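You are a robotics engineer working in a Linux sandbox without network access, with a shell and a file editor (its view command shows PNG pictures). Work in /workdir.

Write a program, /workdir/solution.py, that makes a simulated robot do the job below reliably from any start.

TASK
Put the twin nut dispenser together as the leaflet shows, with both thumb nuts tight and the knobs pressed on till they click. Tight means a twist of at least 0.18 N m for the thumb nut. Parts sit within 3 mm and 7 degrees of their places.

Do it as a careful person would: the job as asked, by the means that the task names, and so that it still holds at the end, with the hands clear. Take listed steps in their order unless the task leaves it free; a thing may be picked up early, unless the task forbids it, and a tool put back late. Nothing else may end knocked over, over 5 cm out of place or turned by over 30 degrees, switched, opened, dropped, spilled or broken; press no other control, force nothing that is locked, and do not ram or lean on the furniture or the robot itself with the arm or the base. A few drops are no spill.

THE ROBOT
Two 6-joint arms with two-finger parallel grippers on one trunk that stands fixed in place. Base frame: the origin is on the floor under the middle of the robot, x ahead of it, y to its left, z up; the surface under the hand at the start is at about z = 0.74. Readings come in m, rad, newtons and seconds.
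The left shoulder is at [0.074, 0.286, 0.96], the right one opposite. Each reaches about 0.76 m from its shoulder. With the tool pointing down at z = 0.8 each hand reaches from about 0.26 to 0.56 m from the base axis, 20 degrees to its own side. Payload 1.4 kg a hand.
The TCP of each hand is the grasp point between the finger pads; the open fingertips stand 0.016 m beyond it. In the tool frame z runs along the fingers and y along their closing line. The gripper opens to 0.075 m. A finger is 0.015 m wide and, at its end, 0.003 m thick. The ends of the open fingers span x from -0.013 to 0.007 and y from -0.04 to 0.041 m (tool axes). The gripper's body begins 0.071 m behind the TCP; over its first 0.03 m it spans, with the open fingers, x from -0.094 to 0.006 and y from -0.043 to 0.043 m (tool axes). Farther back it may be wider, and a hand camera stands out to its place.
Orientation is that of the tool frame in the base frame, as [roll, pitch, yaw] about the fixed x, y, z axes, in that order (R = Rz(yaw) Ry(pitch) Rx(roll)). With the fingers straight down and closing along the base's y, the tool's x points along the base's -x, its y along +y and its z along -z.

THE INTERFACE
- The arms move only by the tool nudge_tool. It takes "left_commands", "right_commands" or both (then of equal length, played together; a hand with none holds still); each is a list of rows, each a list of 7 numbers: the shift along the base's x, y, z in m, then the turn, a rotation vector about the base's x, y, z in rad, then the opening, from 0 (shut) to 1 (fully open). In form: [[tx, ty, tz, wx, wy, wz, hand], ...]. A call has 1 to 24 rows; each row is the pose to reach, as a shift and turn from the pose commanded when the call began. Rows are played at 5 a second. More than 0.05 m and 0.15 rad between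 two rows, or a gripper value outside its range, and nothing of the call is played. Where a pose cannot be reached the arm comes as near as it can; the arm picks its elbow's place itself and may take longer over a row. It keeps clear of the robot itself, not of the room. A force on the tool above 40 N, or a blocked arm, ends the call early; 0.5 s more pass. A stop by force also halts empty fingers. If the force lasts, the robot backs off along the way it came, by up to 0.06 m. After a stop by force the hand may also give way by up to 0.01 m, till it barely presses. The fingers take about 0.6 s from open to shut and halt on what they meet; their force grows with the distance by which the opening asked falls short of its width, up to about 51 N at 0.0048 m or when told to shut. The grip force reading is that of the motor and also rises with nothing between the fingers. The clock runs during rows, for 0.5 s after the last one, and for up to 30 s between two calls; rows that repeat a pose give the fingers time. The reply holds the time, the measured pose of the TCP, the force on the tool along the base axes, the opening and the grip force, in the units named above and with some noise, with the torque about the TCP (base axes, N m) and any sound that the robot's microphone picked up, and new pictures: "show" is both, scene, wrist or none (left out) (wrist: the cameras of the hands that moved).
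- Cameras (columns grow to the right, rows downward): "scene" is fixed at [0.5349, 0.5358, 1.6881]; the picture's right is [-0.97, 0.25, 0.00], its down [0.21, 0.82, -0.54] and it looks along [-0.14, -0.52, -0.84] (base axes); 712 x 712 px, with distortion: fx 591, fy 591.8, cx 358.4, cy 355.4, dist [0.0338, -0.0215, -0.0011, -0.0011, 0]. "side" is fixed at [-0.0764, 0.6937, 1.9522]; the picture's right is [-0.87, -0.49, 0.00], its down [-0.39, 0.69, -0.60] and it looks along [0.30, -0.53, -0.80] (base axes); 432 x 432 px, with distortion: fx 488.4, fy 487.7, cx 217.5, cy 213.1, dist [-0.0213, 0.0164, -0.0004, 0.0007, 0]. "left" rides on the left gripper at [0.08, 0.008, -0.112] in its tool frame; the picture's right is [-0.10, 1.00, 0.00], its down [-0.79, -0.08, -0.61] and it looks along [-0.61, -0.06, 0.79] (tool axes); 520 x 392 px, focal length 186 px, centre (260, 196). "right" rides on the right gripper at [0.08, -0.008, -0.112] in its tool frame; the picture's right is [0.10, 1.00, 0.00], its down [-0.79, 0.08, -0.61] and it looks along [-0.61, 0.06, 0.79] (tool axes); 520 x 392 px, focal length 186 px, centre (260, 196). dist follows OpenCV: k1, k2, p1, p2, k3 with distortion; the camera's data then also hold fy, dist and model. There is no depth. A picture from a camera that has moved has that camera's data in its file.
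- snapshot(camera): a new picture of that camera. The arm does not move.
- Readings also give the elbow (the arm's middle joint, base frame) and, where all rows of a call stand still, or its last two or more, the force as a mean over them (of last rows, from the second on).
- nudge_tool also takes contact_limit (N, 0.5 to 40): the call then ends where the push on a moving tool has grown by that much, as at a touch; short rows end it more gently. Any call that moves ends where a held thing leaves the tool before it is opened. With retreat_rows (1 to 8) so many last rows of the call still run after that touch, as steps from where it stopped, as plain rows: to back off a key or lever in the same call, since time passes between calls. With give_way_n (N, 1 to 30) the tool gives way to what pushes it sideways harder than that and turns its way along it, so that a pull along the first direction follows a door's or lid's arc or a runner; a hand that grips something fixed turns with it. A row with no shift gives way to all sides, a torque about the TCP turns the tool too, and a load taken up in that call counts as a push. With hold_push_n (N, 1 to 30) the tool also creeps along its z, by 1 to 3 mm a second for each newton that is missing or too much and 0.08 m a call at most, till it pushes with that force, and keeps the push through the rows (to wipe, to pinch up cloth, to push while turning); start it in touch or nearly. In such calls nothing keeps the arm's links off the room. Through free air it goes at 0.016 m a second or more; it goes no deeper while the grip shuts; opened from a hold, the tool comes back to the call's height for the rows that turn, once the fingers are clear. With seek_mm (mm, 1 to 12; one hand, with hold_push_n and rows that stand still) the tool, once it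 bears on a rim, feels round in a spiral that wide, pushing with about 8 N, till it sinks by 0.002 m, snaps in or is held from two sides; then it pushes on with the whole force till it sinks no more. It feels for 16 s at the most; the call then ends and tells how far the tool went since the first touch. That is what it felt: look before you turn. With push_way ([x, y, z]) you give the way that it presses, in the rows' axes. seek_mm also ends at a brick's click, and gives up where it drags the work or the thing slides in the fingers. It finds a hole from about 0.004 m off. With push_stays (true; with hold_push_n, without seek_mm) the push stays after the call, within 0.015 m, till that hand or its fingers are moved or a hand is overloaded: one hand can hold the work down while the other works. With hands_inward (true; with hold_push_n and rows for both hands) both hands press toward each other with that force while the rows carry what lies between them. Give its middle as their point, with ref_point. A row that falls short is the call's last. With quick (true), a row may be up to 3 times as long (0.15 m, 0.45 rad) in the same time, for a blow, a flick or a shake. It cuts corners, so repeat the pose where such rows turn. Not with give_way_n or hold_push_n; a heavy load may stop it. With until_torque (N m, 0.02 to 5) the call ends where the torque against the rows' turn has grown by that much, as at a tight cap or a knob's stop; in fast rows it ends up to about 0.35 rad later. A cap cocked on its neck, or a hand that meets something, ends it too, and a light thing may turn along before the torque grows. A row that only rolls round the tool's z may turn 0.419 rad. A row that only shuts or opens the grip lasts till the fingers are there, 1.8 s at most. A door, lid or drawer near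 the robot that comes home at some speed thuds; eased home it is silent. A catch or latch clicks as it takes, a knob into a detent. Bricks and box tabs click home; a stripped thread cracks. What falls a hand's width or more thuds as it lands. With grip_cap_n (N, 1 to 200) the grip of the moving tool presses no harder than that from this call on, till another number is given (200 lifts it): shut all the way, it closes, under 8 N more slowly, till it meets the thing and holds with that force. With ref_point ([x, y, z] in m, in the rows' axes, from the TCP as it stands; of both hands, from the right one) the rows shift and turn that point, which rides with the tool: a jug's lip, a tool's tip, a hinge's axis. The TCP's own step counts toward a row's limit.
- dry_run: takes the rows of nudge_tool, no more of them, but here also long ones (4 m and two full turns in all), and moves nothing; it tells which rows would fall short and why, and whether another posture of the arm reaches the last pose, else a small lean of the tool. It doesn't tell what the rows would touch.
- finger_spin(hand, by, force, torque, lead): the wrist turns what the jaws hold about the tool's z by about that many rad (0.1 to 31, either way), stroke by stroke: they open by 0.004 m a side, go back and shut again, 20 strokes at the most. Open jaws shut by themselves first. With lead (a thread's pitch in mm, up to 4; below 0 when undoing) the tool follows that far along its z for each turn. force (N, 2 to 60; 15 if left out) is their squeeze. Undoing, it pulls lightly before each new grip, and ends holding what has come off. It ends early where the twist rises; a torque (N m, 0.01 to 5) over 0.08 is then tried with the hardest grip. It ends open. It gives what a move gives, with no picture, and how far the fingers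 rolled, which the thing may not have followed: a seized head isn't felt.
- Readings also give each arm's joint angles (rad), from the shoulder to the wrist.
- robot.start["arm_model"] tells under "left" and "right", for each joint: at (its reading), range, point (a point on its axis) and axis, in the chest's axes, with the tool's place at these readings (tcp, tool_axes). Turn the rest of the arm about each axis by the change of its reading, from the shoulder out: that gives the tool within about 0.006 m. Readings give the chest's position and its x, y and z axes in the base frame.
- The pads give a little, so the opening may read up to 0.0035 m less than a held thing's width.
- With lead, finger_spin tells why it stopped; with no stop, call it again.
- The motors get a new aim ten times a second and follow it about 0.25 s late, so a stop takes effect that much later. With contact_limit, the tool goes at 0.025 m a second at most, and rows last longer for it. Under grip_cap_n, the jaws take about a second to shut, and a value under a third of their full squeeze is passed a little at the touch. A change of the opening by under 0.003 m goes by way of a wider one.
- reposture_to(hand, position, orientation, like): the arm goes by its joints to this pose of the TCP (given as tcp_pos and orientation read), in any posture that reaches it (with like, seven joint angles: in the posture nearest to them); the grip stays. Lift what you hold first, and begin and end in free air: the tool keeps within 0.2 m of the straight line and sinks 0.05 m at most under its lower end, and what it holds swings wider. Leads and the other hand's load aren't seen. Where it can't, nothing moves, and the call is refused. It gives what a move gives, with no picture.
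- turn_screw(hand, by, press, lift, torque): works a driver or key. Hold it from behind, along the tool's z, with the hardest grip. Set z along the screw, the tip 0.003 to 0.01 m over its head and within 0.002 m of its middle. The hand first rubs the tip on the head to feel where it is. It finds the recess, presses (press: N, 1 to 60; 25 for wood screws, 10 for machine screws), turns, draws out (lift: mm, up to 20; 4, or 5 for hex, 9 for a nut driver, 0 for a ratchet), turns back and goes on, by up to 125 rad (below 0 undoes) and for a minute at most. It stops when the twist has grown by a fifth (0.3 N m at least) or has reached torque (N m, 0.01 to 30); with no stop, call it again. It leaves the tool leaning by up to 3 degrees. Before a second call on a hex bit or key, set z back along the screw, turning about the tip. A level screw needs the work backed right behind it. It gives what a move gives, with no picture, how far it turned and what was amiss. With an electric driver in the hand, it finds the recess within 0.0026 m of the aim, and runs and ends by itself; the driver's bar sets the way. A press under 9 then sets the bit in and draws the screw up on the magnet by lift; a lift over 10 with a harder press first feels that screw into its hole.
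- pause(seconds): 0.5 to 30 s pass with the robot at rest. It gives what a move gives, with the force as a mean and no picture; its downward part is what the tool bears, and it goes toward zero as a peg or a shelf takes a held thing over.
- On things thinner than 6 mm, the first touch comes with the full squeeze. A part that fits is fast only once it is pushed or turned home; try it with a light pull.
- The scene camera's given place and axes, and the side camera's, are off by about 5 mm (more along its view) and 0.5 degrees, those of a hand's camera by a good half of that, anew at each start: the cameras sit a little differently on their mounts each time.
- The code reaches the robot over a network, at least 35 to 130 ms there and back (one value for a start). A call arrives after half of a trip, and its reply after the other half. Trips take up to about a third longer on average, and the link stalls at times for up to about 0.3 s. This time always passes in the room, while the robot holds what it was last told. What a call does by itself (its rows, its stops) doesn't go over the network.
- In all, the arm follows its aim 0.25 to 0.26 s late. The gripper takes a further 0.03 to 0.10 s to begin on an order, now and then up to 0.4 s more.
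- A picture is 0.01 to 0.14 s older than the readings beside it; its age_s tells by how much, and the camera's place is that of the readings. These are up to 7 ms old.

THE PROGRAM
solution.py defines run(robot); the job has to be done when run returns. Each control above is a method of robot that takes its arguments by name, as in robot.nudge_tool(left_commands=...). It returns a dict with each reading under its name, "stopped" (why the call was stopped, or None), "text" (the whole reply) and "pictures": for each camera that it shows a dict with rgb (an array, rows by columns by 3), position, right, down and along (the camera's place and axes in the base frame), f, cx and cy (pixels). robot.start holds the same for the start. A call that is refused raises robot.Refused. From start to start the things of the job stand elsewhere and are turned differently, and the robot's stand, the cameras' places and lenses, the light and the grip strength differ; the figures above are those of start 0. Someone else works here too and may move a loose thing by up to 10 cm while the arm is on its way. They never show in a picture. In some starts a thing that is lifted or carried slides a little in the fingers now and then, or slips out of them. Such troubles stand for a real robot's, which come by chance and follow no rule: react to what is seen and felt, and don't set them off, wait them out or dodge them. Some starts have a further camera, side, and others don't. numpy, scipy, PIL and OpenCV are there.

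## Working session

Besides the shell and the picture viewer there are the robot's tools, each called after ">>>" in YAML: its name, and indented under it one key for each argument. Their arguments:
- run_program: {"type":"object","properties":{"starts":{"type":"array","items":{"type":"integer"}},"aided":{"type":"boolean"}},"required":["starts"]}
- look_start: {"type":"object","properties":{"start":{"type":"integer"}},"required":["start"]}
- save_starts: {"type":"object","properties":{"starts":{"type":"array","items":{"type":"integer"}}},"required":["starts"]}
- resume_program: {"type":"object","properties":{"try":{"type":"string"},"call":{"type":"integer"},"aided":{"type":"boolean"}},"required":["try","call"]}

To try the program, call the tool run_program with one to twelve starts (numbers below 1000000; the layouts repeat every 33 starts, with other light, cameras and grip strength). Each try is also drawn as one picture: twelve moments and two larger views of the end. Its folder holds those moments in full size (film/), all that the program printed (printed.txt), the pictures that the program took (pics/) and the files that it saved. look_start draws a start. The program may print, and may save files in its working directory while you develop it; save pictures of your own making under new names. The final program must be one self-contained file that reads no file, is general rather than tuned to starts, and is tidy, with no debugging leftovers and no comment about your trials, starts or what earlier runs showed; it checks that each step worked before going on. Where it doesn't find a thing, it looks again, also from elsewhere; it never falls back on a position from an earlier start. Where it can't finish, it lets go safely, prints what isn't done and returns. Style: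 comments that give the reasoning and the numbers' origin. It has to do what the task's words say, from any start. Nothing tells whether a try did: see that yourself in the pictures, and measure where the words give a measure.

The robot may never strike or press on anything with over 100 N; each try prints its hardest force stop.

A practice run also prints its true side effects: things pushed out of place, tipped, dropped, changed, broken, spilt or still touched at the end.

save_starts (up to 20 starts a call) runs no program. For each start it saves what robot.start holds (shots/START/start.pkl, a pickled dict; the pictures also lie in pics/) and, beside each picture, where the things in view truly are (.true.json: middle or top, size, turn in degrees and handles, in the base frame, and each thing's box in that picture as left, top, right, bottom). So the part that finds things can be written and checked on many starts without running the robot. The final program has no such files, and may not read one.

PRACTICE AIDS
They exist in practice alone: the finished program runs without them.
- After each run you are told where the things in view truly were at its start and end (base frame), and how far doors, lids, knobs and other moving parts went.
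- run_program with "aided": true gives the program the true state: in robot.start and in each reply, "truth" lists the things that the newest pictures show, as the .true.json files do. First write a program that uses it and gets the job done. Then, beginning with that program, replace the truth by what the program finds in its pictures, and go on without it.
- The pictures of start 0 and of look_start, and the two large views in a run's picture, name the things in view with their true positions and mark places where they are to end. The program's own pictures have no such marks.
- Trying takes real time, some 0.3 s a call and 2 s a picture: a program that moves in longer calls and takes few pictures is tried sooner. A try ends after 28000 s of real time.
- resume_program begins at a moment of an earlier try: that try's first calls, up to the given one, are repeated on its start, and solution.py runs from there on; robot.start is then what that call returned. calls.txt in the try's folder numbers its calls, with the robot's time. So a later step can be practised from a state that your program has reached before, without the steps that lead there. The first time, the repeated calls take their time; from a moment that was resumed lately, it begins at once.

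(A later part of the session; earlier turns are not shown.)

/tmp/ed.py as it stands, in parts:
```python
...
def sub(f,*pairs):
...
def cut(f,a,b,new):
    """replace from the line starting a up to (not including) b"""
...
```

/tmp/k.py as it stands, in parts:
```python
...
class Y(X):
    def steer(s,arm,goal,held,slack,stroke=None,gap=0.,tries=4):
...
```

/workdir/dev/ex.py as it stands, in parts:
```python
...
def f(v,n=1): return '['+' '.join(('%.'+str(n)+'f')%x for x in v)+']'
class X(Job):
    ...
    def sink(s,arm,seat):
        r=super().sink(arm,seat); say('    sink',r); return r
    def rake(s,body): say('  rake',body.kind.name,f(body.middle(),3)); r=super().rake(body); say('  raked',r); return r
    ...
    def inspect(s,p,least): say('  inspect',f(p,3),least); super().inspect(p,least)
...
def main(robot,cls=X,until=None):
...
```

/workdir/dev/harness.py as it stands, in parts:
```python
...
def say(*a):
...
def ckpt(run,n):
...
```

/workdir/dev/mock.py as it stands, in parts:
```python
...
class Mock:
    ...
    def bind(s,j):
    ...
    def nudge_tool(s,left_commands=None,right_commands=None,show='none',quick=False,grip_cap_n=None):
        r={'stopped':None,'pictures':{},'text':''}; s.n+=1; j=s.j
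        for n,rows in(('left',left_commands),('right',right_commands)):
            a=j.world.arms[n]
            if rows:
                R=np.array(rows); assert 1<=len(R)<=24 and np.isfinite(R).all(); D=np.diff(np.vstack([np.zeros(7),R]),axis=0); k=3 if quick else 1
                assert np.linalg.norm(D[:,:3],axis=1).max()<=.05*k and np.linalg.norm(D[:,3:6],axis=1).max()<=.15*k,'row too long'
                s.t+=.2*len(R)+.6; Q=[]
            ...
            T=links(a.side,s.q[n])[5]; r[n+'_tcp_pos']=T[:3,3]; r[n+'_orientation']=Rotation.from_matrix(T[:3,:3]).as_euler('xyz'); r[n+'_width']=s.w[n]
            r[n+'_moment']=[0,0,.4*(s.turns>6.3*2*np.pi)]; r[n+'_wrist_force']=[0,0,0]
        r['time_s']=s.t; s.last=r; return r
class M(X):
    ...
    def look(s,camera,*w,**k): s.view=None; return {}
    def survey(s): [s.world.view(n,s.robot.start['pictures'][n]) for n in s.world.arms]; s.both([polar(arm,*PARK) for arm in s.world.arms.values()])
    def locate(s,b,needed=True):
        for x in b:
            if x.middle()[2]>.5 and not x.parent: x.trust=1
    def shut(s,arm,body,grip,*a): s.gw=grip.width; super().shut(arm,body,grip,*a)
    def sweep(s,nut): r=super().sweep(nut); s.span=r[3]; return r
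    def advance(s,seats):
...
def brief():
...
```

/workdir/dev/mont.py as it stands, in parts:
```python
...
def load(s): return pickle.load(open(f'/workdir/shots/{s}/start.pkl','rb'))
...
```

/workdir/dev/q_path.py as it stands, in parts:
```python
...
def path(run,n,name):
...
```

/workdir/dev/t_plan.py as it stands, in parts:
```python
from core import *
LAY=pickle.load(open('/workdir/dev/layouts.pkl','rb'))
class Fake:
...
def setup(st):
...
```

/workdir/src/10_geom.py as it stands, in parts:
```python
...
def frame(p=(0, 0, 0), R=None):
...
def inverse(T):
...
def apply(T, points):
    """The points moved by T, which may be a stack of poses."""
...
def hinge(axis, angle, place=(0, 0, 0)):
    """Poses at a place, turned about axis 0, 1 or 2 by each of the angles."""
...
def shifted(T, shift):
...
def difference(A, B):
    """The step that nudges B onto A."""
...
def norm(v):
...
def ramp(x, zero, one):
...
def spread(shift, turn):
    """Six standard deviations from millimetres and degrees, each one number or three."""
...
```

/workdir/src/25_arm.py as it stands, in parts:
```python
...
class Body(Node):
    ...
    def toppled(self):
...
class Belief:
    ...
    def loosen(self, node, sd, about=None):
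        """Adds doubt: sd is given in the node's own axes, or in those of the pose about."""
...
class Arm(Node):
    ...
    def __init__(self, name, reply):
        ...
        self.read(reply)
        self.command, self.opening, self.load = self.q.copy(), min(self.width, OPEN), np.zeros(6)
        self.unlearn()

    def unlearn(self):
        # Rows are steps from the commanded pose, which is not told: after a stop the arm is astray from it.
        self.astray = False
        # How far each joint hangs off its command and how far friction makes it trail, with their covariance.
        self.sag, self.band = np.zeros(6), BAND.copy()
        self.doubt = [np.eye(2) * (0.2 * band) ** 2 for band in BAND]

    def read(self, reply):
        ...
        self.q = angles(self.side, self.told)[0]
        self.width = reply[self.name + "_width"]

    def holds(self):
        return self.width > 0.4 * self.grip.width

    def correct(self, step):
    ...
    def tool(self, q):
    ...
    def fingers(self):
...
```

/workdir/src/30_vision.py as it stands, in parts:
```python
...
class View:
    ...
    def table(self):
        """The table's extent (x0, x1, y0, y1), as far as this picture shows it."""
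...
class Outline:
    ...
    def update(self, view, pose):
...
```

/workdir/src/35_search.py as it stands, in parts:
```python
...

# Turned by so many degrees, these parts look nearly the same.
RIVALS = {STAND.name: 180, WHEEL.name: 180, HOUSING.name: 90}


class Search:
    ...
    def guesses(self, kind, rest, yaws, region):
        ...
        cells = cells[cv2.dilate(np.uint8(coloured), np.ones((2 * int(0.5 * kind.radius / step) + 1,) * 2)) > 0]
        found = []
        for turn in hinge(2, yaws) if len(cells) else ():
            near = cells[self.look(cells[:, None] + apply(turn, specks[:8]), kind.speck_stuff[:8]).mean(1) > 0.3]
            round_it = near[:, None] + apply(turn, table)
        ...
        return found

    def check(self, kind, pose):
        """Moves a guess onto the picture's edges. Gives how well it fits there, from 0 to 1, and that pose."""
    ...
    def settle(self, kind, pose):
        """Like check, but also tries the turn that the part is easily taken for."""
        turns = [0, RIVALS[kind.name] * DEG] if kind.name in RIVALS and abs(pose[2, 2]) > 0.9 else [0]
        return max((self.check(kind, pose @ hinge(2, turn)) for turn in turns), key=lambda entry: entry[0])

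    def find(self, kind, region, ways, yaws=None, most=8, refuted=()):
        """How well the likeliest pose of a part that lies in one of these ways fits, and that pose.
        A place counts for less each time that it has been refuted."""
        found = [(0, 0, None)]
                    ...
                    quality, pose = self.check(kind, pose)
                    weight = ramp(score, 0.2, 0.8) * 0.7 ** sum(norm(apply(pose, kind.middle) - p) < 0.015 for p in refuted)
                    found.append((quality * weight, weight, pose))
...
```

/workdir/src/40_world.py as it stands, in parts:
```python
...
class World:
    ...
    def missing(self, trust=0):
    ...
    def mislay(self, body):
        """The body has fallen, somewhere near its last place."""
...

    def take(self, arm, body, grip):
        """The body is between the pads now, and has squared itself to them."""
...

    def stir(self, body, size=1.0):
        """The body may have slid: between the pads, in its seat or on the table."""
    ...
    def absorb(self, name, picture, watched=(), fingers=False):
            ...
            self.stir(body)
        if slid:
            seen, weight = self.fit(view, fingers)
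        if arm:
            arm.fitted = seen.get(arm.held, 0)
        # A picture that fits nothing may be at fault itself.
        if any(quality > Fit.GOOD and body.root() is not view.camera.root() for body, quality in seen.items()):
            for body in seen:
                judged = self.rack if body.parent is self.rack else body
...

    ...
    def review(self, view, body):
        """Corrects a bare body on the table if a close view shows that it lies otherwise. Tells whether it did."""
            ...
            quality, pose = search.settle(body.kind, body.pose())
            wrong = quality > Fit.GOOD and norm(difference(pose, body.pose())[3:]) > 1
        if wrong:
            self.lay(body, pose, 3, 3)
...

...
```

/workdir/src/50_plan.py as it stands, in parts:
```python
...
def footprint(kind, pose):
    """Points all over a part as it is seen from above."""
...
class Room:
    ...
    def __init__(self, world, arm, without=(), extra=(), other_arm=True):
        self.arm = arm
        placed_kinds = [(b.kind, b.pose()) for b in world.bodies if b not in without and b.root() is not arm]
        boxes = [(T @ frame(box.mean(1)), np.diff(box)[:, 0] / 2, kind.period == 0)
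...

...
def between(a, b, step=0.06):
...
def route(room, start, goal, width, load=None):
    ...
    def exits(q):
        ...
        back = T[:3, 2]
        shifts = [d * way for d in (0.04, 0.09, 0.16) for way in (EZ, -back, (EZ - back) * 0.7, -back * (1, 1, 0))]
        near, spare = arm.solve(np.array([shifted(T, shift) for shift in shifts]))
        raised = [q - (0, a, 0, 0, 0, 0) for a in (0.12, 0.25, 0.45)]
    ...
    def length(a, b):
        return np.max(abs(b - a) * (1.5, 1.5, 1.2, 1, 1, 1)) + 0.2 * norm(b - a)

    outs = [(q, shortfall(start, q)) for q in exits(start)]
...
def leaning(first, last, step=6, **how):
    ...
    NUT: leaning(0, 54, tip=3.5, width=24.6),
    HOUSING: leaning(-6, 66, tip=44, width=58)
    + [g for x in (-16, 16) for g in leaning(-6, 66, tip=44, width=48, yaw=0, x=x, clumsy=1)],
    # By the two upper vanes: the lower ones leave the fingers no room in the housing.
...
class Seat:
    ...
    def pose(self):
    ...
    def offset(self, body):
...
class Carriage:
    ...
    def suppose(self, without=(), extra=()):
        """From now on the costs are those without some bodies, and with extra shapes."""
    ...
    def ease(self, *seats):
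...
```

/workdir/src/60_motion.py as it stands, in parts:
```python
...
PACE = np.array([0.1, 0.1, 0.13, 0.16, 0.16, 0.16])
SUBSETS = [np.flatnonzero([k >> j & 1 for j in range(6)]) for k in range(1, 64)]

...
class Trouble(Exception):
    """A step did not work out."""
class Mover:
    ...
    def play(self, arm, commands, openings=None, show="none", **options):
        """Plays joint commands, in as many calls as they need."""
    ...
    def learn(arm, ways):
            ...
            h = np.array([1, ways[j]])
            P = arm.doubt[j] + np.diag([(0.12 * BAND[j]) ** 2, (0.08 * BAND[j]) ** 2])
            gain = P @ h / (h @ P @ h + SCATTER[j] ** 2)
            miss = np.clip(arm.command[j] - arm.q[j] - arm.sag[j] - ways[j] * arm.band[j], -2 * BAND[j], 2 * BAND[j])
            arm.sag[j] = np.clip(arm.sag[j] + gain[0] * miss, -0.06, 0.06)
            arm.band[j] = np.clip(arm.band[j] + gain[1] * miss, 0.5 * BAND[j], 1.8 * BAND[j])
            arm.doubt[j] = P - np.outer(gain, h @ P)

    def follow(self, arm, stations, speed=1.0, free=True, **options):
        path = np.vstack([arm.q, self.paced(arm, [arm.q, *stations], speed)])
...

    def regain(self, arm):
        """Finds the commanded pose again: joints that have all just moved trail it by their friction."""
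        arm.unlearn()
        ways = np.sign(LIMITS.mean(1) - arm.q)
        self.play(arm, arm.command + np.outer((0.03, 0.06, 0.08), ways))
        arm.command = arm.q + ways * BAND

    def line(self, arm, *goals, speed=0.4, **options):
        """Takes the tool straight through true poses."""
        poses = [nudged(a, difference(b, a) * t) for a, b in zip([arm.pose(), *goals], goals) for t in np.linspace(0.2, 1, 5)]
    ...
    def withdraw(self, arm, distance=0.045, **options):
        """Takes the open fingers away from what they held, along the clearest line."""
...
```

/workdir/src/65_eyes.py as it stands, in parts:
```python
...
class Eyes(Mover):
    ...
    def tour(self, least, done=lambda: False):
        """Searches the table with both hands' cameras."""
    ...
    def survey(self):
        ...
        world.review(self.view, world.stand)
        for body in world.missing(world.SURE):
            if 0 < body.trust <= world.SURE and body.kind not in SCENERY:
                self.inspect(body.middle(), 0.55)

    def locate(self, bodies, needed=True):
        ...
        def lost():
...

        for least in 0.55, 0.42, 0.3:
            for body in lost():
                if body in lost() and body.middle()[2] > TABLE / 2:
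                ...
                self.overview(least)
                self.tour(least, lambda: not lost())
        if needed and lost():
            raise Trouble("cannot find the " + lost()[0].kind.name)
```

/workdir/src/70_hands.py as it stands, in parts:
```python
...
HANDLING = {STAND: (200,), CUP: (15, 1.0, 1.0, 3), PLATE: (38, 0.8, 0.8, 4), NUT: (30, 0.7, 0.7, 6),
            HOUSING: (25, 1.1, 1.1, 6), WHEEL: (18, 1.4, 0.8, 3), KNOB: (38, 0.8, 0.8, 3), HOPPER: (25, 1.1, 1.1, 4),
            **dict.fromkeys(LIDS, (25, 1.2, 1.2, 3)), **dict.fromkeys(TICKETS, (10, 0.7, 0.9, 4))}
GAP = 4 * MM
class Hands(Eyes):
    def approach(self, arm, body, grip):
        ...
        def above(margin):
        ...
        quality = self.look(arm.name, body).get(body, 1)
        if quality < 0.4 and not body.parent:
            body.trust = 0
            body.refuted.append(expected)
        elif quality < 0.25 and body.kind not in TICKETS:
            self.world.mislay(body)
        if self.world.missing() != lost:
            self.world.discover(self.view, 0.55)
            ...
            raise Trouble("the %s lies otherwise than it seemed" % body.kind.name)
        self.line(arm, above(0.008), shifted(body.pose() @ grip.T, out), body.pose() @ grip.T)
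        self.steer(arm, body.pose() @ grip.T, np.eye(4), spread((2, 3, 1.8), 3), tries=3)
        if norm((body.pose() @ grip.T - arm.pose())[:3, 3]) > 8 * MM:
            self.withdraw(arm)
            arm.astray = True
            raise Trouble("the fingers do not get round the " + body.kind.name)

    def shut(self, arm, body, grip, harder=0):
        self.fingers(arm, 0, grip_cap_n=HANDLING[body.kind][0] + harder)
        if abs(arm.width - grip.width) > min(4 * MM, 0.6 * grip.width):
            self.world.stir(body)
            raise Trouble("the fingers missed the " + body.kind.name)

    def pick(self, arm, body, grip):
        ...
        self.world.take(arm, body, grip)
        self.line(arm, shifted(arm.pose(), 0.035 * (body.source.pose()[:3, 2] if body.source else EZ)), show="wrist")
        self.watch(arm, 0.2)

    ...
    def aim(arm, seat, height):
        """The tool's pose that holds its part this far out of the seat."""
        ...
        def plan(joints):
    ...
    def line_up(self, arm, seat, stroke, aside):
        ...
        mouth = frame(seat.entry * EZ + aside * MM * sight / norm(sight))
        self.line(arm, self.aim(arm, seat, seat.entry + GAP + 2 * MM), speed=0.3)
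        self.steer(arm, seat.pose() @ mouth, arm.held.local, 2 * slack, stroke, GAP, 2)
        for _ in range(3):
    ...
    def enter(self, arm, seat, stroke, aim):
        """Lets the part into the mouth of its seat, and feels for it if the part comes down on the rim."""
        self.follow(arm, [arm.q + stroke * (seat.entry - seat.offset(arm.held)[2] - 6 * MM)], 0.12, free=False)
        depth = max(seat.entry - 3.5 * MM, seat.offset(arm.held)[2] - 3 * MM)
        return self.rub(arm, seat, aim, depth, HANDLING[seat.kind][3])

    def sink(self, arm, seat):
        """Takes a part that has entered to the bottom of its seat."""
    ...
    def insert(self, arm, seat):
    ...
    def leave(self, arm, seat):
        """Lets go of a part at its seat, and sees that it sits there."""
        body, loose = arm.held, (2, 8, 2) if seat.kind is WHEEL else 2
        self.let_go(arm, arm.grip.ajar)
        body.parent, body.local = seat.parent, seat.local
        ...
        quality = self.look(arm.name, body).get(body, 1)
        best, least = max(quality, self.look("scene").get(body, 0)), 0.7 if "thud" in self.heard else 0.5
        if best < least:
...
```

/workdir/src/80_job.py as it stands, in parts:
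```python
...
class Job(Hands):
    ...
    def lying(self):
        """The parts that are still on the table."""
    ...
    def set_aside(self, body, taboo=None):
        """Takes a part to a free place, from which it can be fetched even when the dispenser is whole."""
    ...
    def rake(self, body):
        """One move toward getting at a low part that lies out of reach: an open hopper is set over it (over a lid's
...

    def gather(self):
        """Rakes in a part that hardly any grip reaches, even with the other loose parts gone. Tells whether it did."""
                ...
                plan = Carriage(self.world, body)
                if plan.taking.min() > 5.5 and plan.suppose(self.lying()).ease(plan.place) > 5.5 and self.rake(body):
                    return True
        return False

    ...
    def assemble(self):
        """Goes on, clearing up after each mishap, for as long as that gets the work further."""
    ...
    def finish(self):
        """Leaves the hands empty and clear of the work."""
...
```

```bash
cd /workdir && cat > /tmp/e1.py <<'E'
import sys; sys.path.insert(0,'/workdir/dev')
from ed import *
# arm
sub('25','''        self.command, self.opening, self.load = self.q.copy(), min(self.width, OPEN), np.zeros(6)
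        self.unlearn()

    def unlearn(self):
        # Rows are steps from the commanded pose, which is not told: after a stop the arm is astray from it.
        self.astray = False
        # How far each joint hangs off its command and how far friction makes it trail, with their covariance.
        self.sag, self.band = np.zeros(6), BAND.copy()
        self.doubt = [np.eye(2) * (0.2 * band) ** 2 for band in BAND]
''','''        self.command, self.opening, self.load = self.q.copy(), min(self.width, OPEN), np.zeros(6)
        # Rows are steps from the commanded pose, which is not told: after a stop the arm is astray from it.
        self.astray = False
        # How far each joint hangs off its command and how far friction makes it trail, with their covariance.
        self.sag, self.band = np.zeros(6), BAND.copy()
        self.doubt = [np.eye(2) * (0.2 * band) ** 2 for band in BAND]
''','''        self.width = reply[self.name + "_width"]
''','''        self.width, self.squeeze = reply[self.name + "_width"], reply[self.name + "_grasp_force"]
''','''        return self.width > 0.4 * self.grip.width
''','''        return self.width > 0.4 * self.grip.width and self.squeeze > 2
''')
sub('60','''SUBSETS = [''','''# The most that a joint is taken to sag (rad): should the hand be blocked instead, that pushes with about 10 N.
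SAG = np.array([0.06, 0.07, 0.07, 0.15, 0.15, 0.15])
SUBSETS = [''','''            P = arm.doubt[j] + np.diag([(0.12 * BAND[j]) ** 2, (0.08 * BAND[j]) ** 2])
            gain = P @ h / (h @ P @ h + SCATTER[j] ** 2)
            miss = np.clip(arm.command[j] - arm.q[j] - arm.sag[j] - ways[j] * arm.band[j], -2 * BAND[j], 2 * BAND[j])
            arm.sag[j] = np.clip(arm.sag[j] + gain[0] * miss, -0.06, 0.06)
''','''            miss = np.clip(arm.command[j] - arm.q[j] - arm.sag[j] - ways[j] * arm.band[j], -2 * BAND[j], 2 * BAND[j])
            # A miss of twice the friction cannot be put down to that: the sag has changed with the posture.
            P = arm.doubt[j] + np.diag([0.12 if abs(miss) < 2 * BAND[j] else 0.5, 0.08]) ** 2 * BAND[j] ** 2
            gain = P @ h / (h @ P @ h + SCATTER[j] ** 2)
            arm.sag[j] = np.clip(arm.sag[j] + gain[0] * miss, -SAG[j], SAG[j])
''')
cut('60','    def regain(self, arm):','    def line(self','''    def regain(self, arm):
        """Finds the commanded pose again: swung to and fro, the joints trail it by as much one way as the other."""
        middle, lags = np.clip(arm.command, LIMITS[:, 0] + 0.12, LIMITS[:, 1] - 0.12), []
        for way in 1, -1, 1, -1, 1:
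            self.play(arm, middle + way * np.outer((0, 0.02, 0.035), (1, -1, 1, -1, 1, 1)))
            lags.append(arm.command - arm.q)
        arm.command, arm.sag, arm.astray = arm.command - np.mean(lags[1:], 0), np.zeros(6), False

''')
# search
sub('35','''# Turned by so many degrees, these parts look nearly the same.
RIVALS = {STAND.name: 180, WHEEL.name: 180, HOUSING.name: 90}
''','''# Moved like this, these parts look nearly the same; the plate shifts by one of its square holes.
RIVALS = {STAND.name: hinge(2, [np.pi]), WHEEL.name: hinge(2, [np.pi]), HOUSING.name: hinge(2, [np.pi / 2]),
          PLATE.name: [at(x, 0, 0) for x in (-2 * STATION, 2 * STATION)]}
''','''        found = []
        for turn in hinge(2, yaws) if len(cells) else ():
''','''        for mesh, pose in self.known:
            local = apply(inverse(pose), cells + 6 * MM * EZ)
            cells = cells[((local < mesh.low + MM) | (local > mesh.high - 3 * MM)).any(1)]
        found = []
        for turn in hinge(2, yaws) if len(cells) else ():
''','''        """Like check, but also tries the turn that the part is easily taken for."""
        turns = [0, RIVALS[kind.name] * DEG] if kind.name in RIVALS and abs(pose[2, 2]) > 0.9 else [0]
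        return max((self.check(kind, pose @ hinge(2, turn)) for turn in turns), key=lambda entry: entry[0])
''','''        """Like check, but also tries the poses that the part is easily taken for."""
        moves = [np.eye(4), *(RIVALS.get(kind.name, []) if abs(pose[2, 2]) > 0.9 else [])]
        return max((self.check(kind, pose @ move) for move in moves), key=lambda entry: entry[0])
''','''weight = ramp(score, 0.2, 0.8) * 0.7 ** sum(norm(apply(pose, kind.middle) - p) < 0.015 for p in refuted)''',
'''weight = ramp(score, 0.2, 0.8) * credit(apply(pose, kind.middle), refuted)''',
'''        """How well the likeliest pose of a part that lies in one of these ways fits, and that pose.
        A place counts for less each time that it has been refuted."""''','''        """How well the likeliest pose of a part that lies in one of these ways fits, and that pose."""''',
'''# Moved like this''','''def credit(place, refuted):
    """A place counts for less each time that a part has been sought there in vain."""
    return 0.7 ** sum(norm(place - other) < 0.015 for other in refuted)


# Moved like this''')
sub('40','''    def take(self, arm, body, grip):''','''    def refute(self, body):
        """The body is not where it seemed to be."""
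        body.refuted.append(body.middle())
        body.trust = 0
        if body.parent:
            self.mislay(body)

    def take(self, arm, body, grip):''','''            wrong = quality > Fit.GOOD and norm(difference(pose, body.pose())[3:]) > 1
''','''            wrong = quality > Fit.GOOD and norm(difference(pose, body.pose()) / spread(40, 50)) > 1
''','''        if slid:
            seen, weight = self.fit(view, fingers)
''','''        if slid:
            seen, weight = self.fit(view, fingers)
        if arm and arm.held in slid and seen.get(arm.held, 1) < 0.6:
            # The fit may have caught on an edge that runs beside the true one.
            self.belief.loosen(arm.held, spread(4, 4), frame(arm.held.middle()))
            seen, weight = self.fit(view, fingers)
''')
sub('50','''        self.arm = arm
''','''        self.arm, self.edge = arm, world.table[0]
''','''        shifts = [d * way for d in (0.04, 0.09, 0.16) for way in (EZ, -back, (EZ - back) * 0.7, -back * (1, 1, 0))]
''','''        ways = [EZ, -back, (EZ - back) * 0.7, -back * (1, 1, 0)] + [0.5 * EZ + EX] * bool(load)
        shifts = [d * way for d in (0.04, 0.09, 0.16) for way in ways]
''','''        return np.max(abs(b - a) * (1.5, 1.5, 1.2, 1, 1, 1)) + 0.2 * norm(b - a)
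''','''        plain = np.max(abs(b - a) * (1.5, 1.5, 1.2, 1, 1, 1)) + 0.2 * norm(b - a)
        if not load:
            return plain
        # A part that falls bounces the farther the higher it was, so it is carried low and well inside the table's edge.
        x, _, z = apply(arm.tool(between(a, b, 0.15)) @ load[1], load[0].middle).T
        return plain * (1 + 6 * ramp(x - room.edge - 0.6 * (z - TABLE), 0.06, -0.06).mean())
''','''    HOUSING: leaning(-6, 66, tip=44, width=58)
''','''    HOUSING: leaning(-6, 66, tip=44, width=58) + leaning(48, 60, tip=46, width=58, y=-14, clumsy=1)
''')
sub('65','''        for body in world.missing(world.SURE):
            if 0 < body.trust <= world.SURE and body.kind not in SCENERY:
                self.inspect(body.middle(), 0.55)
''','''        self.confirm(world.kit)

    def confirm(self, bodies):
        """Has a close look at those of the bodies that the pictures have not borne out well."""
        for body in bodies:
            if 0 < body.trust < 0.75 and not body.parent and body.kind not in SCENERY:
                self.inspect(body.middle(), 0.55)
                if body.trust:
                    self.world.review(self.view, body)
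''','''        for least in 0.55, 0.42, 0.3:
            for body in lost():''','''        sought = lost()
        for least in 0.55, 0.42, 0.3:
            for body in lost():''','''                self.tour(least, lambda: not lost())
''','''                self.tour(least, lambda: not lost())
            if not lost():
                self.confirm(sought)
                sought = lost()
''')
sub('70','''        if quality < 0.4 and not body.parent:
            body.trust = 0
            body.refuted.append(expected)
        elif quality < 0.25 and body.kind not in TICKETS:
            self.world.mislay(body)
''','''        if quality < (0.25 if body.parent else 0.55 * credit(body.middle(), body.refuted)) and body.kind not in TICKETS:
            self.world.refute(body)
''','''        self.line(arm, above(0.008), shifted(body.pose() @ grip.T, out), body.pose() @ grip.T)
        self.steer(arm, body.pose() @ grip.T, np.eye(4), spread((2, 3, 1.8), 3), tries=3)
        if norm((body.pose() @ grip.T - arm.pose())[:3, 3]) > 8 * MM:
            self.withdraw(arm)
            arm.astray = True
            raise Trouble("the fingers do not get round the " + body.kind.name)

    def shut(self, arm, body, grip, harder=0):
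        self.fingers(arm, 0, grip_cap_n=HANDLING[body.kind][0] + harder)
        if abs(arm.width - grip.width) > min(4 * MM, 0.6 * grip.width):
            self.world.stir(body)
            raise Trouble("the fingers missed the " + body.kind.name)
''','''        goal = body.pose() @ grip.T
        for _ in range(2):
            self.line(arm, above(0.008))
            self.steer(arm, above(0.008), np.eye(4), spread((3, 2.5, 4), 4), tries=2)
            self.line(arm, shifted(goal, out), goal)
            self.steer(arm, goal, np.eye(4), spread((2, 3, 1.8), 3), tries=3)
            if norm((goal - arm.pose())[:3, 3]) < 8 * MM:
                return
        self.withdraw(arm)
        self.world.stir(body)
        arm.astray = True
        raise Trouble("the fingers do not get round the " + body.kind.name)

    def shut(self, arm, body, grip, harder=0):
        self.fingers(arm, 0, grip_cap_n=HANDLING[body.kind][0] + harder)
        if abs(arm.width - grip.width) > min(4 * MM, 0.6 * grip.width):
            self.world.stir(body)
            if not body.parent or arm.width < 0.3 * grip.width and body.kind not in TICKETS:
                self.world.refute(body)
            raise Trouble("the fingers missed the " + body.kind.name)
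''','''        self.line(arm, shifted(arm.pose(), 0.035 * (body.source.pose()[:3, 2] if body.source else EZ)), show="wrist")
''','''        # A hard grip flings what slips from it, so a light part is carried with little more than it needs.
        light = body.kind not in (PLATE, HOPPER) and not body.toppled() and not body.source
        self.line(arm, shifted(arm.pose(), 0.035 * (body.source.pose()[:3, 2] if body.source else EZ)), show="wrist",
                  **({"grip_cap_n": 11} if light else {}))
''','''        self.line(arm, self.aim(arm, seat, seat.entry + GAP + 2 * MM), speed=0.3)
''','''        self.line(arm, self.aim(arm, seat, seat.entry + GAP + 2 * MM), speed=0.3, grip_cap_n=HANDLING[kind][0])
''','''        """Lets the part into the mouth of its seat, and feels for it if the part comes down on the rim."""
''','''        """Lets the part into the mouth of its seat, and feels for it if the part comes down on the rim."""
        if norm(seat.offset(arm.held)[:2] - aim) > 6 * MM:
            return False
''','''        body, loose = arm.held, (2, 8, 2) if seat.kind is WHEEL else 2
''','''        body, loose, fell = arm.held, (2, 8, 2) if seat.kind is WHEEL else 2, not arm.holds() or "thud" in self.heard
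''','''0.7 if "thud" in self.heard else 0.5''','''0.7 if fell else 0.5''')
E
python3 /tmp/e1.py && sed -n '/def pick/,/def watch/p' src/70_hands.py; cat dev/t_plan.py | head -30
```

```text
    def pick(self, arm, body, grip):
        self.approach(arm, body, grip)
        self.shut(arm, body, grip, 0.6 * HANDLING[body.kind][0] * (body.toppled() and body.kind in (HOPPER, HOUSING)))
        body.source = body.parent and Seat(body.kind, body.parent, body.local, 10)
        self.world.take(arm, body, grip)
        # A hard grip flings what slips from it, so a light part is carried with little more than it needs.
        light = body.kind not in (PLATE, HOPPER) and not body.toppled() and not body.source
        self.line(arm, shifted(arm.pose(), 0.035 * (body.source.pose()[:3, 2] if body.source else EZ)), show="wrist",
                  **({"grip_cap_n": 11} if light else {}))
        self.watch(arm, 0.2)

    def watch(self, arm, slide, *others):
from core import *
LAY=pickle.load(open('/workdir/dev/layouts.pkl','rb'))
class Fake:
    def __init__(s,st): s.start=load(st)
def setup(st):
    j=Job(Fake(st)); w=j.world; used=[]
    L=list(LAY[st]); TB=true_bodies(truth(st))
    for name,T in L:
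        b=next((b for b in w.kit if b.kind.name==name and b not in used),None)
        if b is None: continue
        used.append(b)
        if b.kind in TICKETS:
            if b.kind is RED_TICKET or not w.rack.trust: w.rack.local=T@inverse(b.local); w.rack.trust=1
        else: b.local=T; b.trust=1
    lf=w.of(LEAFLET)[0]; x=lf.pose()[0,3] if lf.trust else w.stand.pose()[0,3]+.12
    w.table=np.array([x-.39,x+.25,-1,1])
    return j
if __name__=='__main__':
  for st in map(int,sys.argv[1:]):
    j=setup(st); w=j.world; line=[]; t0=time.time()
    for seats in j.steps():
        j.seats+=seats
        for k in range(12):
            empty=[s for s in seats if not s.body]
            if not empty: break
            un=[(b,s) for s in empty for b in j.loose(s.kind) if b not in w.bodies]
            if un:
                b,s=un[0]; b.parent,b.local=s.parent,s.local; s.body=b; line.append('?'); continue
            plan,seat=j.match(empty); b=plan.body
            try:
```

```bash
cd /workdir && cat > /tmp/e2.py <<'E'
import sys; sys.path.insert(0,'/workdir/dev')
from ed import *
sub('80','''                if plan.taking.min() > 5.5 and plan.suppose(self.lying()).ease(plan.place) > 5.5 and self.rake(body):
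                    return True
''','''                if plan.taking.min() > 5.5 and plan.suppose(self.lying()).ease(plan.place) > 5.5:
                    if self.rake(body) or np.isinf(plan.taking).all() and self.clear_round(body):
                        return True
''','''    def gather(self):''','''    def clear_round(self, body):
        """Sets aside the nearest part that may be in a rake's way. Tells whether there was one."""
        place = body.middle()
        others = sorted((b for b in self.lying() if b is not body), key=lambda b: norm(b.middle() - place))
        return any(self.set_aside(b, (place, 0.2)) for b in others if norm(b.middle() - place) < 0.2)

    def gather(self):''')
sub('dev/mock.py',"r[n+'_wrist_force']=[0,0,0]","r[n+'_wrist_force']=[0,0,0]; r[n+'_grasp_force']=10",
"    def survey(s): [","    def survey(s):\n        if s.resumed: return\n        [")
cut('dev/mock.py',"if __name__=='__main__':",None,'''def perturb(j,seed):
    """Someone moves one loose part by up to 10 cm, onto a free place of the table."""
    rng=np.random.default_rng(seed); w=j.world; B=[b for b in j.lying()]
    while 1:
        b=B[rng.integers(len(B))]; a=rng.uniform(0,6.28); T=shifted(b.pose(),rng.uniform(.05,.1)*np.array([np.cos(a),np.sin(a),0]))
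        F=footprint(b.kind,T); O=KDTree(np.vstack([footprint(x.kind,x.pose()) for x in w.bodies if x is not b]))
        if O.query(F)[0].min()>.015 and F[:,0].min()>w.table[0]+.01: b.local=T; return '%s>%s'%(b.kind.name,f(T[:2,3],3))
if __name__=='__main__':
  for a in sys.argv[1:]:
    d='/tmp/m'+a.replace(':','_'); os.makedirs(d,exist_ok=True); os.chdir(d); open('log.txt','w'); note=''
    if ':' in a:
        run,n=a.split(':'); r=Mock(0); j=M(r); vars(j).update(ckpt(run,int(n))); j.resumed=True
        for x in j.world.arms.values(): x.command=x.q.copy(); x.sag*=0; x.band=BAND.copy(); x.squeeze=10
    else:
        st=int(a.split('+')[0]); j0=setup(st); r=Mock(st); j=M(r); vars(j).update({k:v for k,v in vars(j0).items() if k!='robot'})
        if '+' in a: note=perturb(j,int(a.split('+')[1])*100+st)
    r.bind(j); j.troubles=[]; t0=time.time()
    try: j.assemble(); j.finish(); msg='DONE'
    except Trouble as t: msg='FAILED '+str(t)
    print(a,msg,sum(s.body is not None for s in j.seats),'t %.0f calls %d cpu %.0f'%(r.t,r.n,time.time()-t0),note,sorted(set(j.troubles))[:5],brief(),flush=True)
''')
E
python3 /tmp/e2.py && cd dev && (python3 mock.py 033_150:177 0 > /tmp/o1.txt 2>&1 & python3 mock.py 033_164:233 32 > /tmp/o2.txt 2>&1; wait; cut -c1-600 /tmp/o1.txt /tmp/o2.txt)
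```

```text
033_150:177 DONE 17 t 554 calls 326 cpu 40  [] RAKEF A hou.l12> hop.l18 D,[0.069,0.009,0.000]> RAKET nut.l12 hou.l12 hou.r-6 whe.r24 whe.l18 kno.l24 kno.l48 hop.l24 hop.r30 lid.l30 lid.r36 tic.r42 tic.r42
0 DONE 17 t 846 calls 486 cpu 27  ['300 the paddle wheel does not go in'] cup.r18 cup.l30 pla.r24 nut.r24 nut.l24 hou.r24 hou.l36 whe.r24> whe.r30 whe.l36 kno.l36 kno.l30 hop.r30 hop.l42 lid.r36 lid.l48 tic.r42 tic.r42
033_164:233 DONE 17 t 354 calls 215 cpu 17  [] hou.r54 whe.l30 whe.r48 kno.r24 kno.l30 hop.l36 hop.r48 lid.l42 lid.r54 tic.r54 tic.r42
32 DONE 17 t 921 calls 549 cpu 34  ['173 the thumb nut does not go in', '38 the cup does not go in', '85 the cup does not go in'] cup.l24> cup.l18> cup.l24 cup.l30 pla.l30 nut.l36> nut.l24 nut.r48 hou.l30 hou.r48 whe.l30 whe.r42 kno.r24 kno.l48 hop.l36 hop.r48 lid.l42 lid.r54 tic.r54 tic.r42
```

```bash
cd /workdir/dev && sed -n '/green lid call 45/,/TROUBLE 530/p' ../runs/033_start148/log.txt | cut -c1-170 | head -16; python3 replay.py 033_148 459 467 | cut -c1-170
```

```text
diverged at 467 nudge_tool ['right_commands', 'show'] snapshot ['camera']
== red lid call 459 t 0 cpu 1
  pick green lid right tilt 30 w 35.2 at [0.341 -0.345 0.754] trust 0.99
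    461 look lid 0.78  e-t(abs) [-7.6 2.5 -0.2]
    464 steer 2 from 19.8 [-10.4 -2.0 -15.1 0.2 -1.0 0.0]
```

```bash
cd /workdir/dev && head -24 /tmp/m32/log.txt | cut -c1-150; grep -n -B12 "TROUBLE 300" /tmp/m0/log.txt | cut -c1-150
```

```text
  pick cup left tilt 24 w 54.0 at [0.360 0.189 0.761] trust 1.00
    5 steer 1 from 2.6 [0.4 0.3 -0.0 0.0 -0.1 -0.3]
    width 54.0 in hand [0.7 0.0 -0.2 -0.0 0.3 0.0]
    10 steer 1 from 2.7 [0.2 0.4 10.5 -0.0 0.1 -0.4]
    11 enter True [-0.4 -2.7 2.4 -0.9 0.3 -0.4]
    sink False
    15 steer 1 from 4.4 [-0.0 -1.2 8.1 -0.4 0.1 -0.2]
    16 steer 1 from 2.9 [0.3 0.4 12.3 0.1 0.0 -0.2]
    17 enter True [-0.5 -3.8 2.0 -1.1 0.3 -0.2]
    sink False
    21 steer 1 from 3.3 [0.2 2.7 10.0 0.3 0.2 -0.8]
    22 enter True [-0.8 -2.0 -1.7 -1.1 0.5 -0.8]
    sink False
    26 steer 1 from 5.7 [0.3 0.8 8.8 -0.0 0.1 -0.3]
    27 enter True [-0.6 -3.4 -1.9 -1.2 0.3 -0.3]
    sink False
    31 enter True [-0.8 -5.8 -1.1 -1.7 0.3 -0.1]
    sink False
    35 steer 1 from 7.2 [0.8 5.1 12.9 1.1 0.0 -0.7]
    36 enter True [-0.3 -0.1 -0.5 -0.4 0.3 -0.7]
    sink False
  TROUBLE 38 the cup does not go in
  put down [0.363 0.165 0.740]
  pick cup left tilt 18 w 54.0 at [0.362 0.165 0.761] trust 1.00
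74-    272 enter True [-0.3 -0.0 24.8 -1.4 0.0 0.1]
75-    sink False
76-    278 enter True [0.6 -2.7 23.9 -1.7 -0.8 0.1]
77-    sink False
78-    283 enter True [-0.1 0.5 24.9 -0.9 -0.7 0.0]
79-    sink False
80-    288 enter True [0.1 -1.5 24.9 -1.5 -0.7 -0.1]
81-    sink False
82-    293 enter True [0.1 -3.5 26.2 -1.4 -0.5 0.2]
83-    sink False
84-    298 enter True [-0.1 3.1 24.7 -0.1 -0.5 -0.2]
85-    sink False
86:  TROUBLE 300 the paddle wheel does not go in
```

```bash
cd /workdir/dev && ls ../snap/032 | head -3; SRC=/workdir/snap/032 python3 mock.py 32 | cut -c1-200; python3 - <<'E'
import sys; sys.path.insert(0,'/workdir/dev')
from ed import *
sub('dev/ex.py',"say('    sink',r)","say('    sink',r,f(seat.offset(arm.held)*U),'' if r else 'sag '+f(arm.sag*1e3,0)+' band '+f(arm.band*1e3,0))")
E
python3 mock.py 32 | cut -c1-200; grep -m8 "sink False" /tmp/m32/log.txt
```

```text
10_geom.py
20_parts.py
25_arm.py
32 DONE 17 t 803 calls 432 cpu 20  [] cup.l24 cup.l24 pla.l30 nut.l36 nut.r48 hou.l30 hou.r48 whe.l30 whe.r42 kno.r24 kno.l48 hop.l36 hop.r48 lid.l42 lid.r54 tic.r54 tic.r42
32 DONE 17 t 921 calls 549 cpu 32  ['173 the thumb nut does not go in', '38 the cup does not go in', '85 the cup does not go in'] cup.l24> cup.l18> cup.l24 cup.l30 pla.l30 nut.l36> nut.l24 nut.r48 hou
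    sink False [-0.0 -1.7 -4.8 -0.4 0.1 -0.2] sag [-1 -0 1 -4 0 -1] band [7 19 10 7 10 8]
    sink False [-0.2 -4.0 -6.8 -0.7 0.0 0.1] sag [-1 2 3 -2 0 -1] band [7 17 8 9 10 8]
    sink False [-0.0 -2.8 -4.7 -0.4 -0.0 0.0] sag [-1 0 3 -0 0 -0] band [7 16 9 10 10 7]
    sink False [-0.1 -2.3 -4.8 -0.3 0.1 -0.1] sag [-1 1 3 -2 0 -1] band [7 16 9 9 10 8]
    sink False [0.3 -0.6 -4.6 -0.2 0.0 -0.1] sag [-1 4 2 -1 0 -1] band [7 15 10 10 10 8]
    sink False [0.3 -0.2 -4.3 -0.1 0.0 -0.1] sag [-1 2 1 -2 0 -1] band [7 15 9 10 10 8]
    sink False [0.7 -5.1 -7.8 -0.9 -0.2 0.1] sag [-1 1 1 1 1 0] band [6 17 11 10 10 7]
    sink False [0.5 -4.3 -6.7 -0.7 -0.1 -0.0] sag [-1 1 4 -0 1 0] band [6 18 12 10 10 7]
```

```bash
cd /workdir/dev && python3 - <<'E'
import sys; sys.path.insert(0,'/workdir/dev')
from ed import *
sub('dev/mock.py',"    def sweep(s,nut):","    def sink(s,arm,seat): super().sink(arm,seat); return True\n    def sweep(s,nut):")
E
rm -rf /tmp/s032; cp -r ../snap/032 /tmp/s032; cp ../src/40_world.py /tmp/s032/; SRC=/workdir/snap/032 python3 replay.py 033_148 459 480 | cut -c1-150; SRC=/tmp/s032 python3 replay.py 033_148 459 480 | cut -c1-150
```

```text
== red lid call 459 t 0 cpu 1
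  pick green lid right tilt 30 w 35.2 at [0.341 -0.345 0.754] trust 0.99
    461 look lid 0.78  e-t(abs) [-7.6 2.5 -0.2]
    464 look lid 0.30  e-t [2.6 -5.8 0.9] tilt 0
    width 35.4 in hand [-0.0 0.1 -0.4 -0.0 0.7 0.0]
    465 look lid 0.30 hopper 0.68 off [-4.2 -0.3 22.5 -0.4 0.2 0.3] e-t [-0.2 -4.3 1.3] tilt 1
    467 look lid 0.40 hopper 0.79 off [-3.9 -3.0 10.5 -0.1 -0.7 -0.5] e-t [-0.1 -4.1 1.2] tilt 1
    470 steer 3 from 5.0 [-1.1 0.0 10.6 0.5 -1.2 -0.2]
    471 look lid 0.52 hopper 0.77 off [0.1 0.3 12.9 -0.4 -0.9 0.5] e-t [-0.1 -4.6 3.3] tilt 0
    472 RUB from [-0.7 1.8 10.7 -0.4 -0.9 0.5] rounds 3 False [1.9 0.5 11.2 -0.3 -0.9 -0.1]
    475 enter False [1.9 0.5 11.2 -0.3 -0.9 -0.1]
    476 look lid 0.34 hopper 0.80 off [0.4 -1.5 17.8 -0.7 -1.0 0.0] e-t [0.3 -4.4 3.2] tilt 1
    478 look lid 0.51 hopper 0.80 off [-0.4 -1.9 12.1 -0.1 0.5 1.4] e-t [1.6 -3.9 3.6] tilt 1

diverged at 471 nudge_tool ['right_commands', 'show'] snapshot ['camera']
== red lid call 459 t 0 cpu 0
  pick green lid right tilt 30 w 35.2 at [0.341 -0.345 0.754] trust 0.99
    461 look lid 0.78  e-t(abs) [-7.6 2.5 -0.2]
    464 look lid 0.37  e-t [2.8 -5.8 0.9] tilt 0
    width 35.4 in hand [-0.1 0.0 -0.4 -0.0 0.7 0.0]
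    465 look lid 0.65 hopper 0.68 off [-3.9 2.0 23.0 0.5 0.7 1.6] e-t [0.3 -2.2 1.8] tilt 1
    467 look lid 0.85 hopper 0.78 off [-3.7 0.3 10.4 0.4 -0.3 0.7] e-t [0.4 -0.8 1.0] tilt 1
```

```bash
cd /workdir/dev && (python3 mock.py $(seq 0 2 32) > /tmp/o1.txt 2>&1 & python3 mock.py $(seq 1 2 31) > /tmp/o2.txt 2>&1; wait; cat /tmp/o1.txt /tmp/o2.txt | sort -n | awk '{printf "%s %s %s t%s cpu%s %s %s %s| ", $1,$2,$3,$5,$9,$10,$11,$12; n=gsub(/>/,">"); print n}' | paste - - )
```

```text
0 DONE 17 t689 cpu25 [] cup.r18 cup.l30| 0	1 DONE 17 t789 cpu31 [] cup.l36 cup.r36| 1
2 DONE 17 t720 cpu24 [] cup.r24 cup.l30| 0	3 DONE 17 t689 cpu25 [] cup.r18 cup.l24| 0
4 DONE 17 t768 cpu28 [] cup.l30 cup.r36| 0	5 DONE 17 t671 cpu32 [] A nut.l36>| 1
6 DONE 17 t859 cpu35 [] A kno.l42>| 5	7 DONE 17 t678 cpu40 [] cup.r12 cup.r18| 2
8 DONE 17 t753 cpu23 [] cup.r36 cup.l48| 0	9 DONE 17 t697 cpu33 [] cup.l12 cup.r18| 0
10 DONE 17 t681 cpu34 [] cup.r18 cup.l30| 0	11 DONE 17 t729 cpu35 [] hop.r48 D,[-0.043,-0.056,0.000]>| 1
12 DONE 17 t792 cpu34 [] hop.r66 D,[-0.088,-0.212,0.000]>| 2	13 DONE 17 t681 cpu27 [] cup.r30 cup.l42| 0
14 DONE 17 t698 cpu29 [] cup.r12 cup.l30| 0	15 DONE 17 t784 cpu38 [] A kno.l36>| 3
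16 DONE 17 t746 cpu38 [] cup.r12 cup.l36| 2	17 DONE 17 t777 cpu27 [] cup.r36 cup.l42| 0
18 DONE 17 t688 cpu62 [] RAKEF cup.l0| 1	19 DONE 17 t810 cpu54 [] hop.l66 D,[-0.049,-0.049,0.000]>| 5
20 DONE 17 t730 cpu37 [] cup.l12 cup.l18| 1	21 DONE 17 t697 cpu32 [] cup.r18 cup.r24| 0
22 DONE 17 t759 cpu34 [] cup.r30 cup.r36| 1	23 DONE 17 t668 cpu34 [] cup.r12 cup.r18| 1
24 DONE 17 t703 cpu31 [] cup.r18 cup.l24| 0	25 DONE 17 t759 cpu34 [] cup.r18 cup.l18| 0
26 DONE 17 t716 cpu29 [] cup.r12 cup.l30| 0	27 DONE 17 t666 cpu22 [] cup.l18 cup.r30| 0
28 DONE 17 t703 cpu30 [] cup.l12 cup.r30| 1	29 DONE 17 t681 cpu38 [] cup.l6 cup.l42| 2
30 DONE 17 t855 cpu39 [] hop.r66 D,[-0.119,-0.016,0.000]>| 2	31 DONE 17 t688 cpu33 [] cup.r18 cup.l24| 0
32 DONE 17 t709 cpu35 [] cup.l24 cup.l24| 0	
```

```bash
cd /workdir && ls runs | tail -3; cat dev/core.py | head -12; nproc; cp -r src snap/037 && cat > solution.py <<'E'
import sys, os; os.environ['SRC']='/workdir/snap/037'; sys.path.insert(0,'/workdir/dev')
from ex import *
def run(robot): main(robot)
E
cd dev; (SRC=/workdir/snap/037 nohup nice -n 19 python3 mock.py $(for k in 1 2; do for s in $(seq 0 32); do echo $s+$k; done; done) > /tmp/pert.txt 2>&1 &)
```

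```text
034_start160
035_start160
036_start160
import sys,glob,os; os.environ['OPENBLAS_NUM_THREADS']=os.environ['OMP_NUM_THREADS']='1'; import cv2; cv2.setNumThreads(1); sys.path.insert(0,'/workdir/dev')
for _f in sorted(glob.glob(os.environ.get('SRC','/workdir/src')+'/*.py')): exec(compile(open(_f).read(),_f,'exec'))
from view import grid,up,log
from truth import truth
from mont import load
import pickle,time
np.set_printoptions(precision=3,suppress=True,linewidth=170)
KIND={'dispenser stand':STAND,'bridge plate':PLATE,'catch cup':CUP,'wheel housing':HOUSING,'paddle wheel':WHEEL,'hopper':HOPPER,'red hopper lid':RED_LID,'green hopper lid':GREEN_LID,'red price ticket':RED_TICKET,'green price ticket':GREEN_TICKET,'thumb nut':NUT,'wheel knob':KNOB}
def true_bodies(T):
    out=[]
    for t in T:
        k=KIND[t['name']]; x,y,z=t['centre']; yaw=t['yaw']*DEG
2
```

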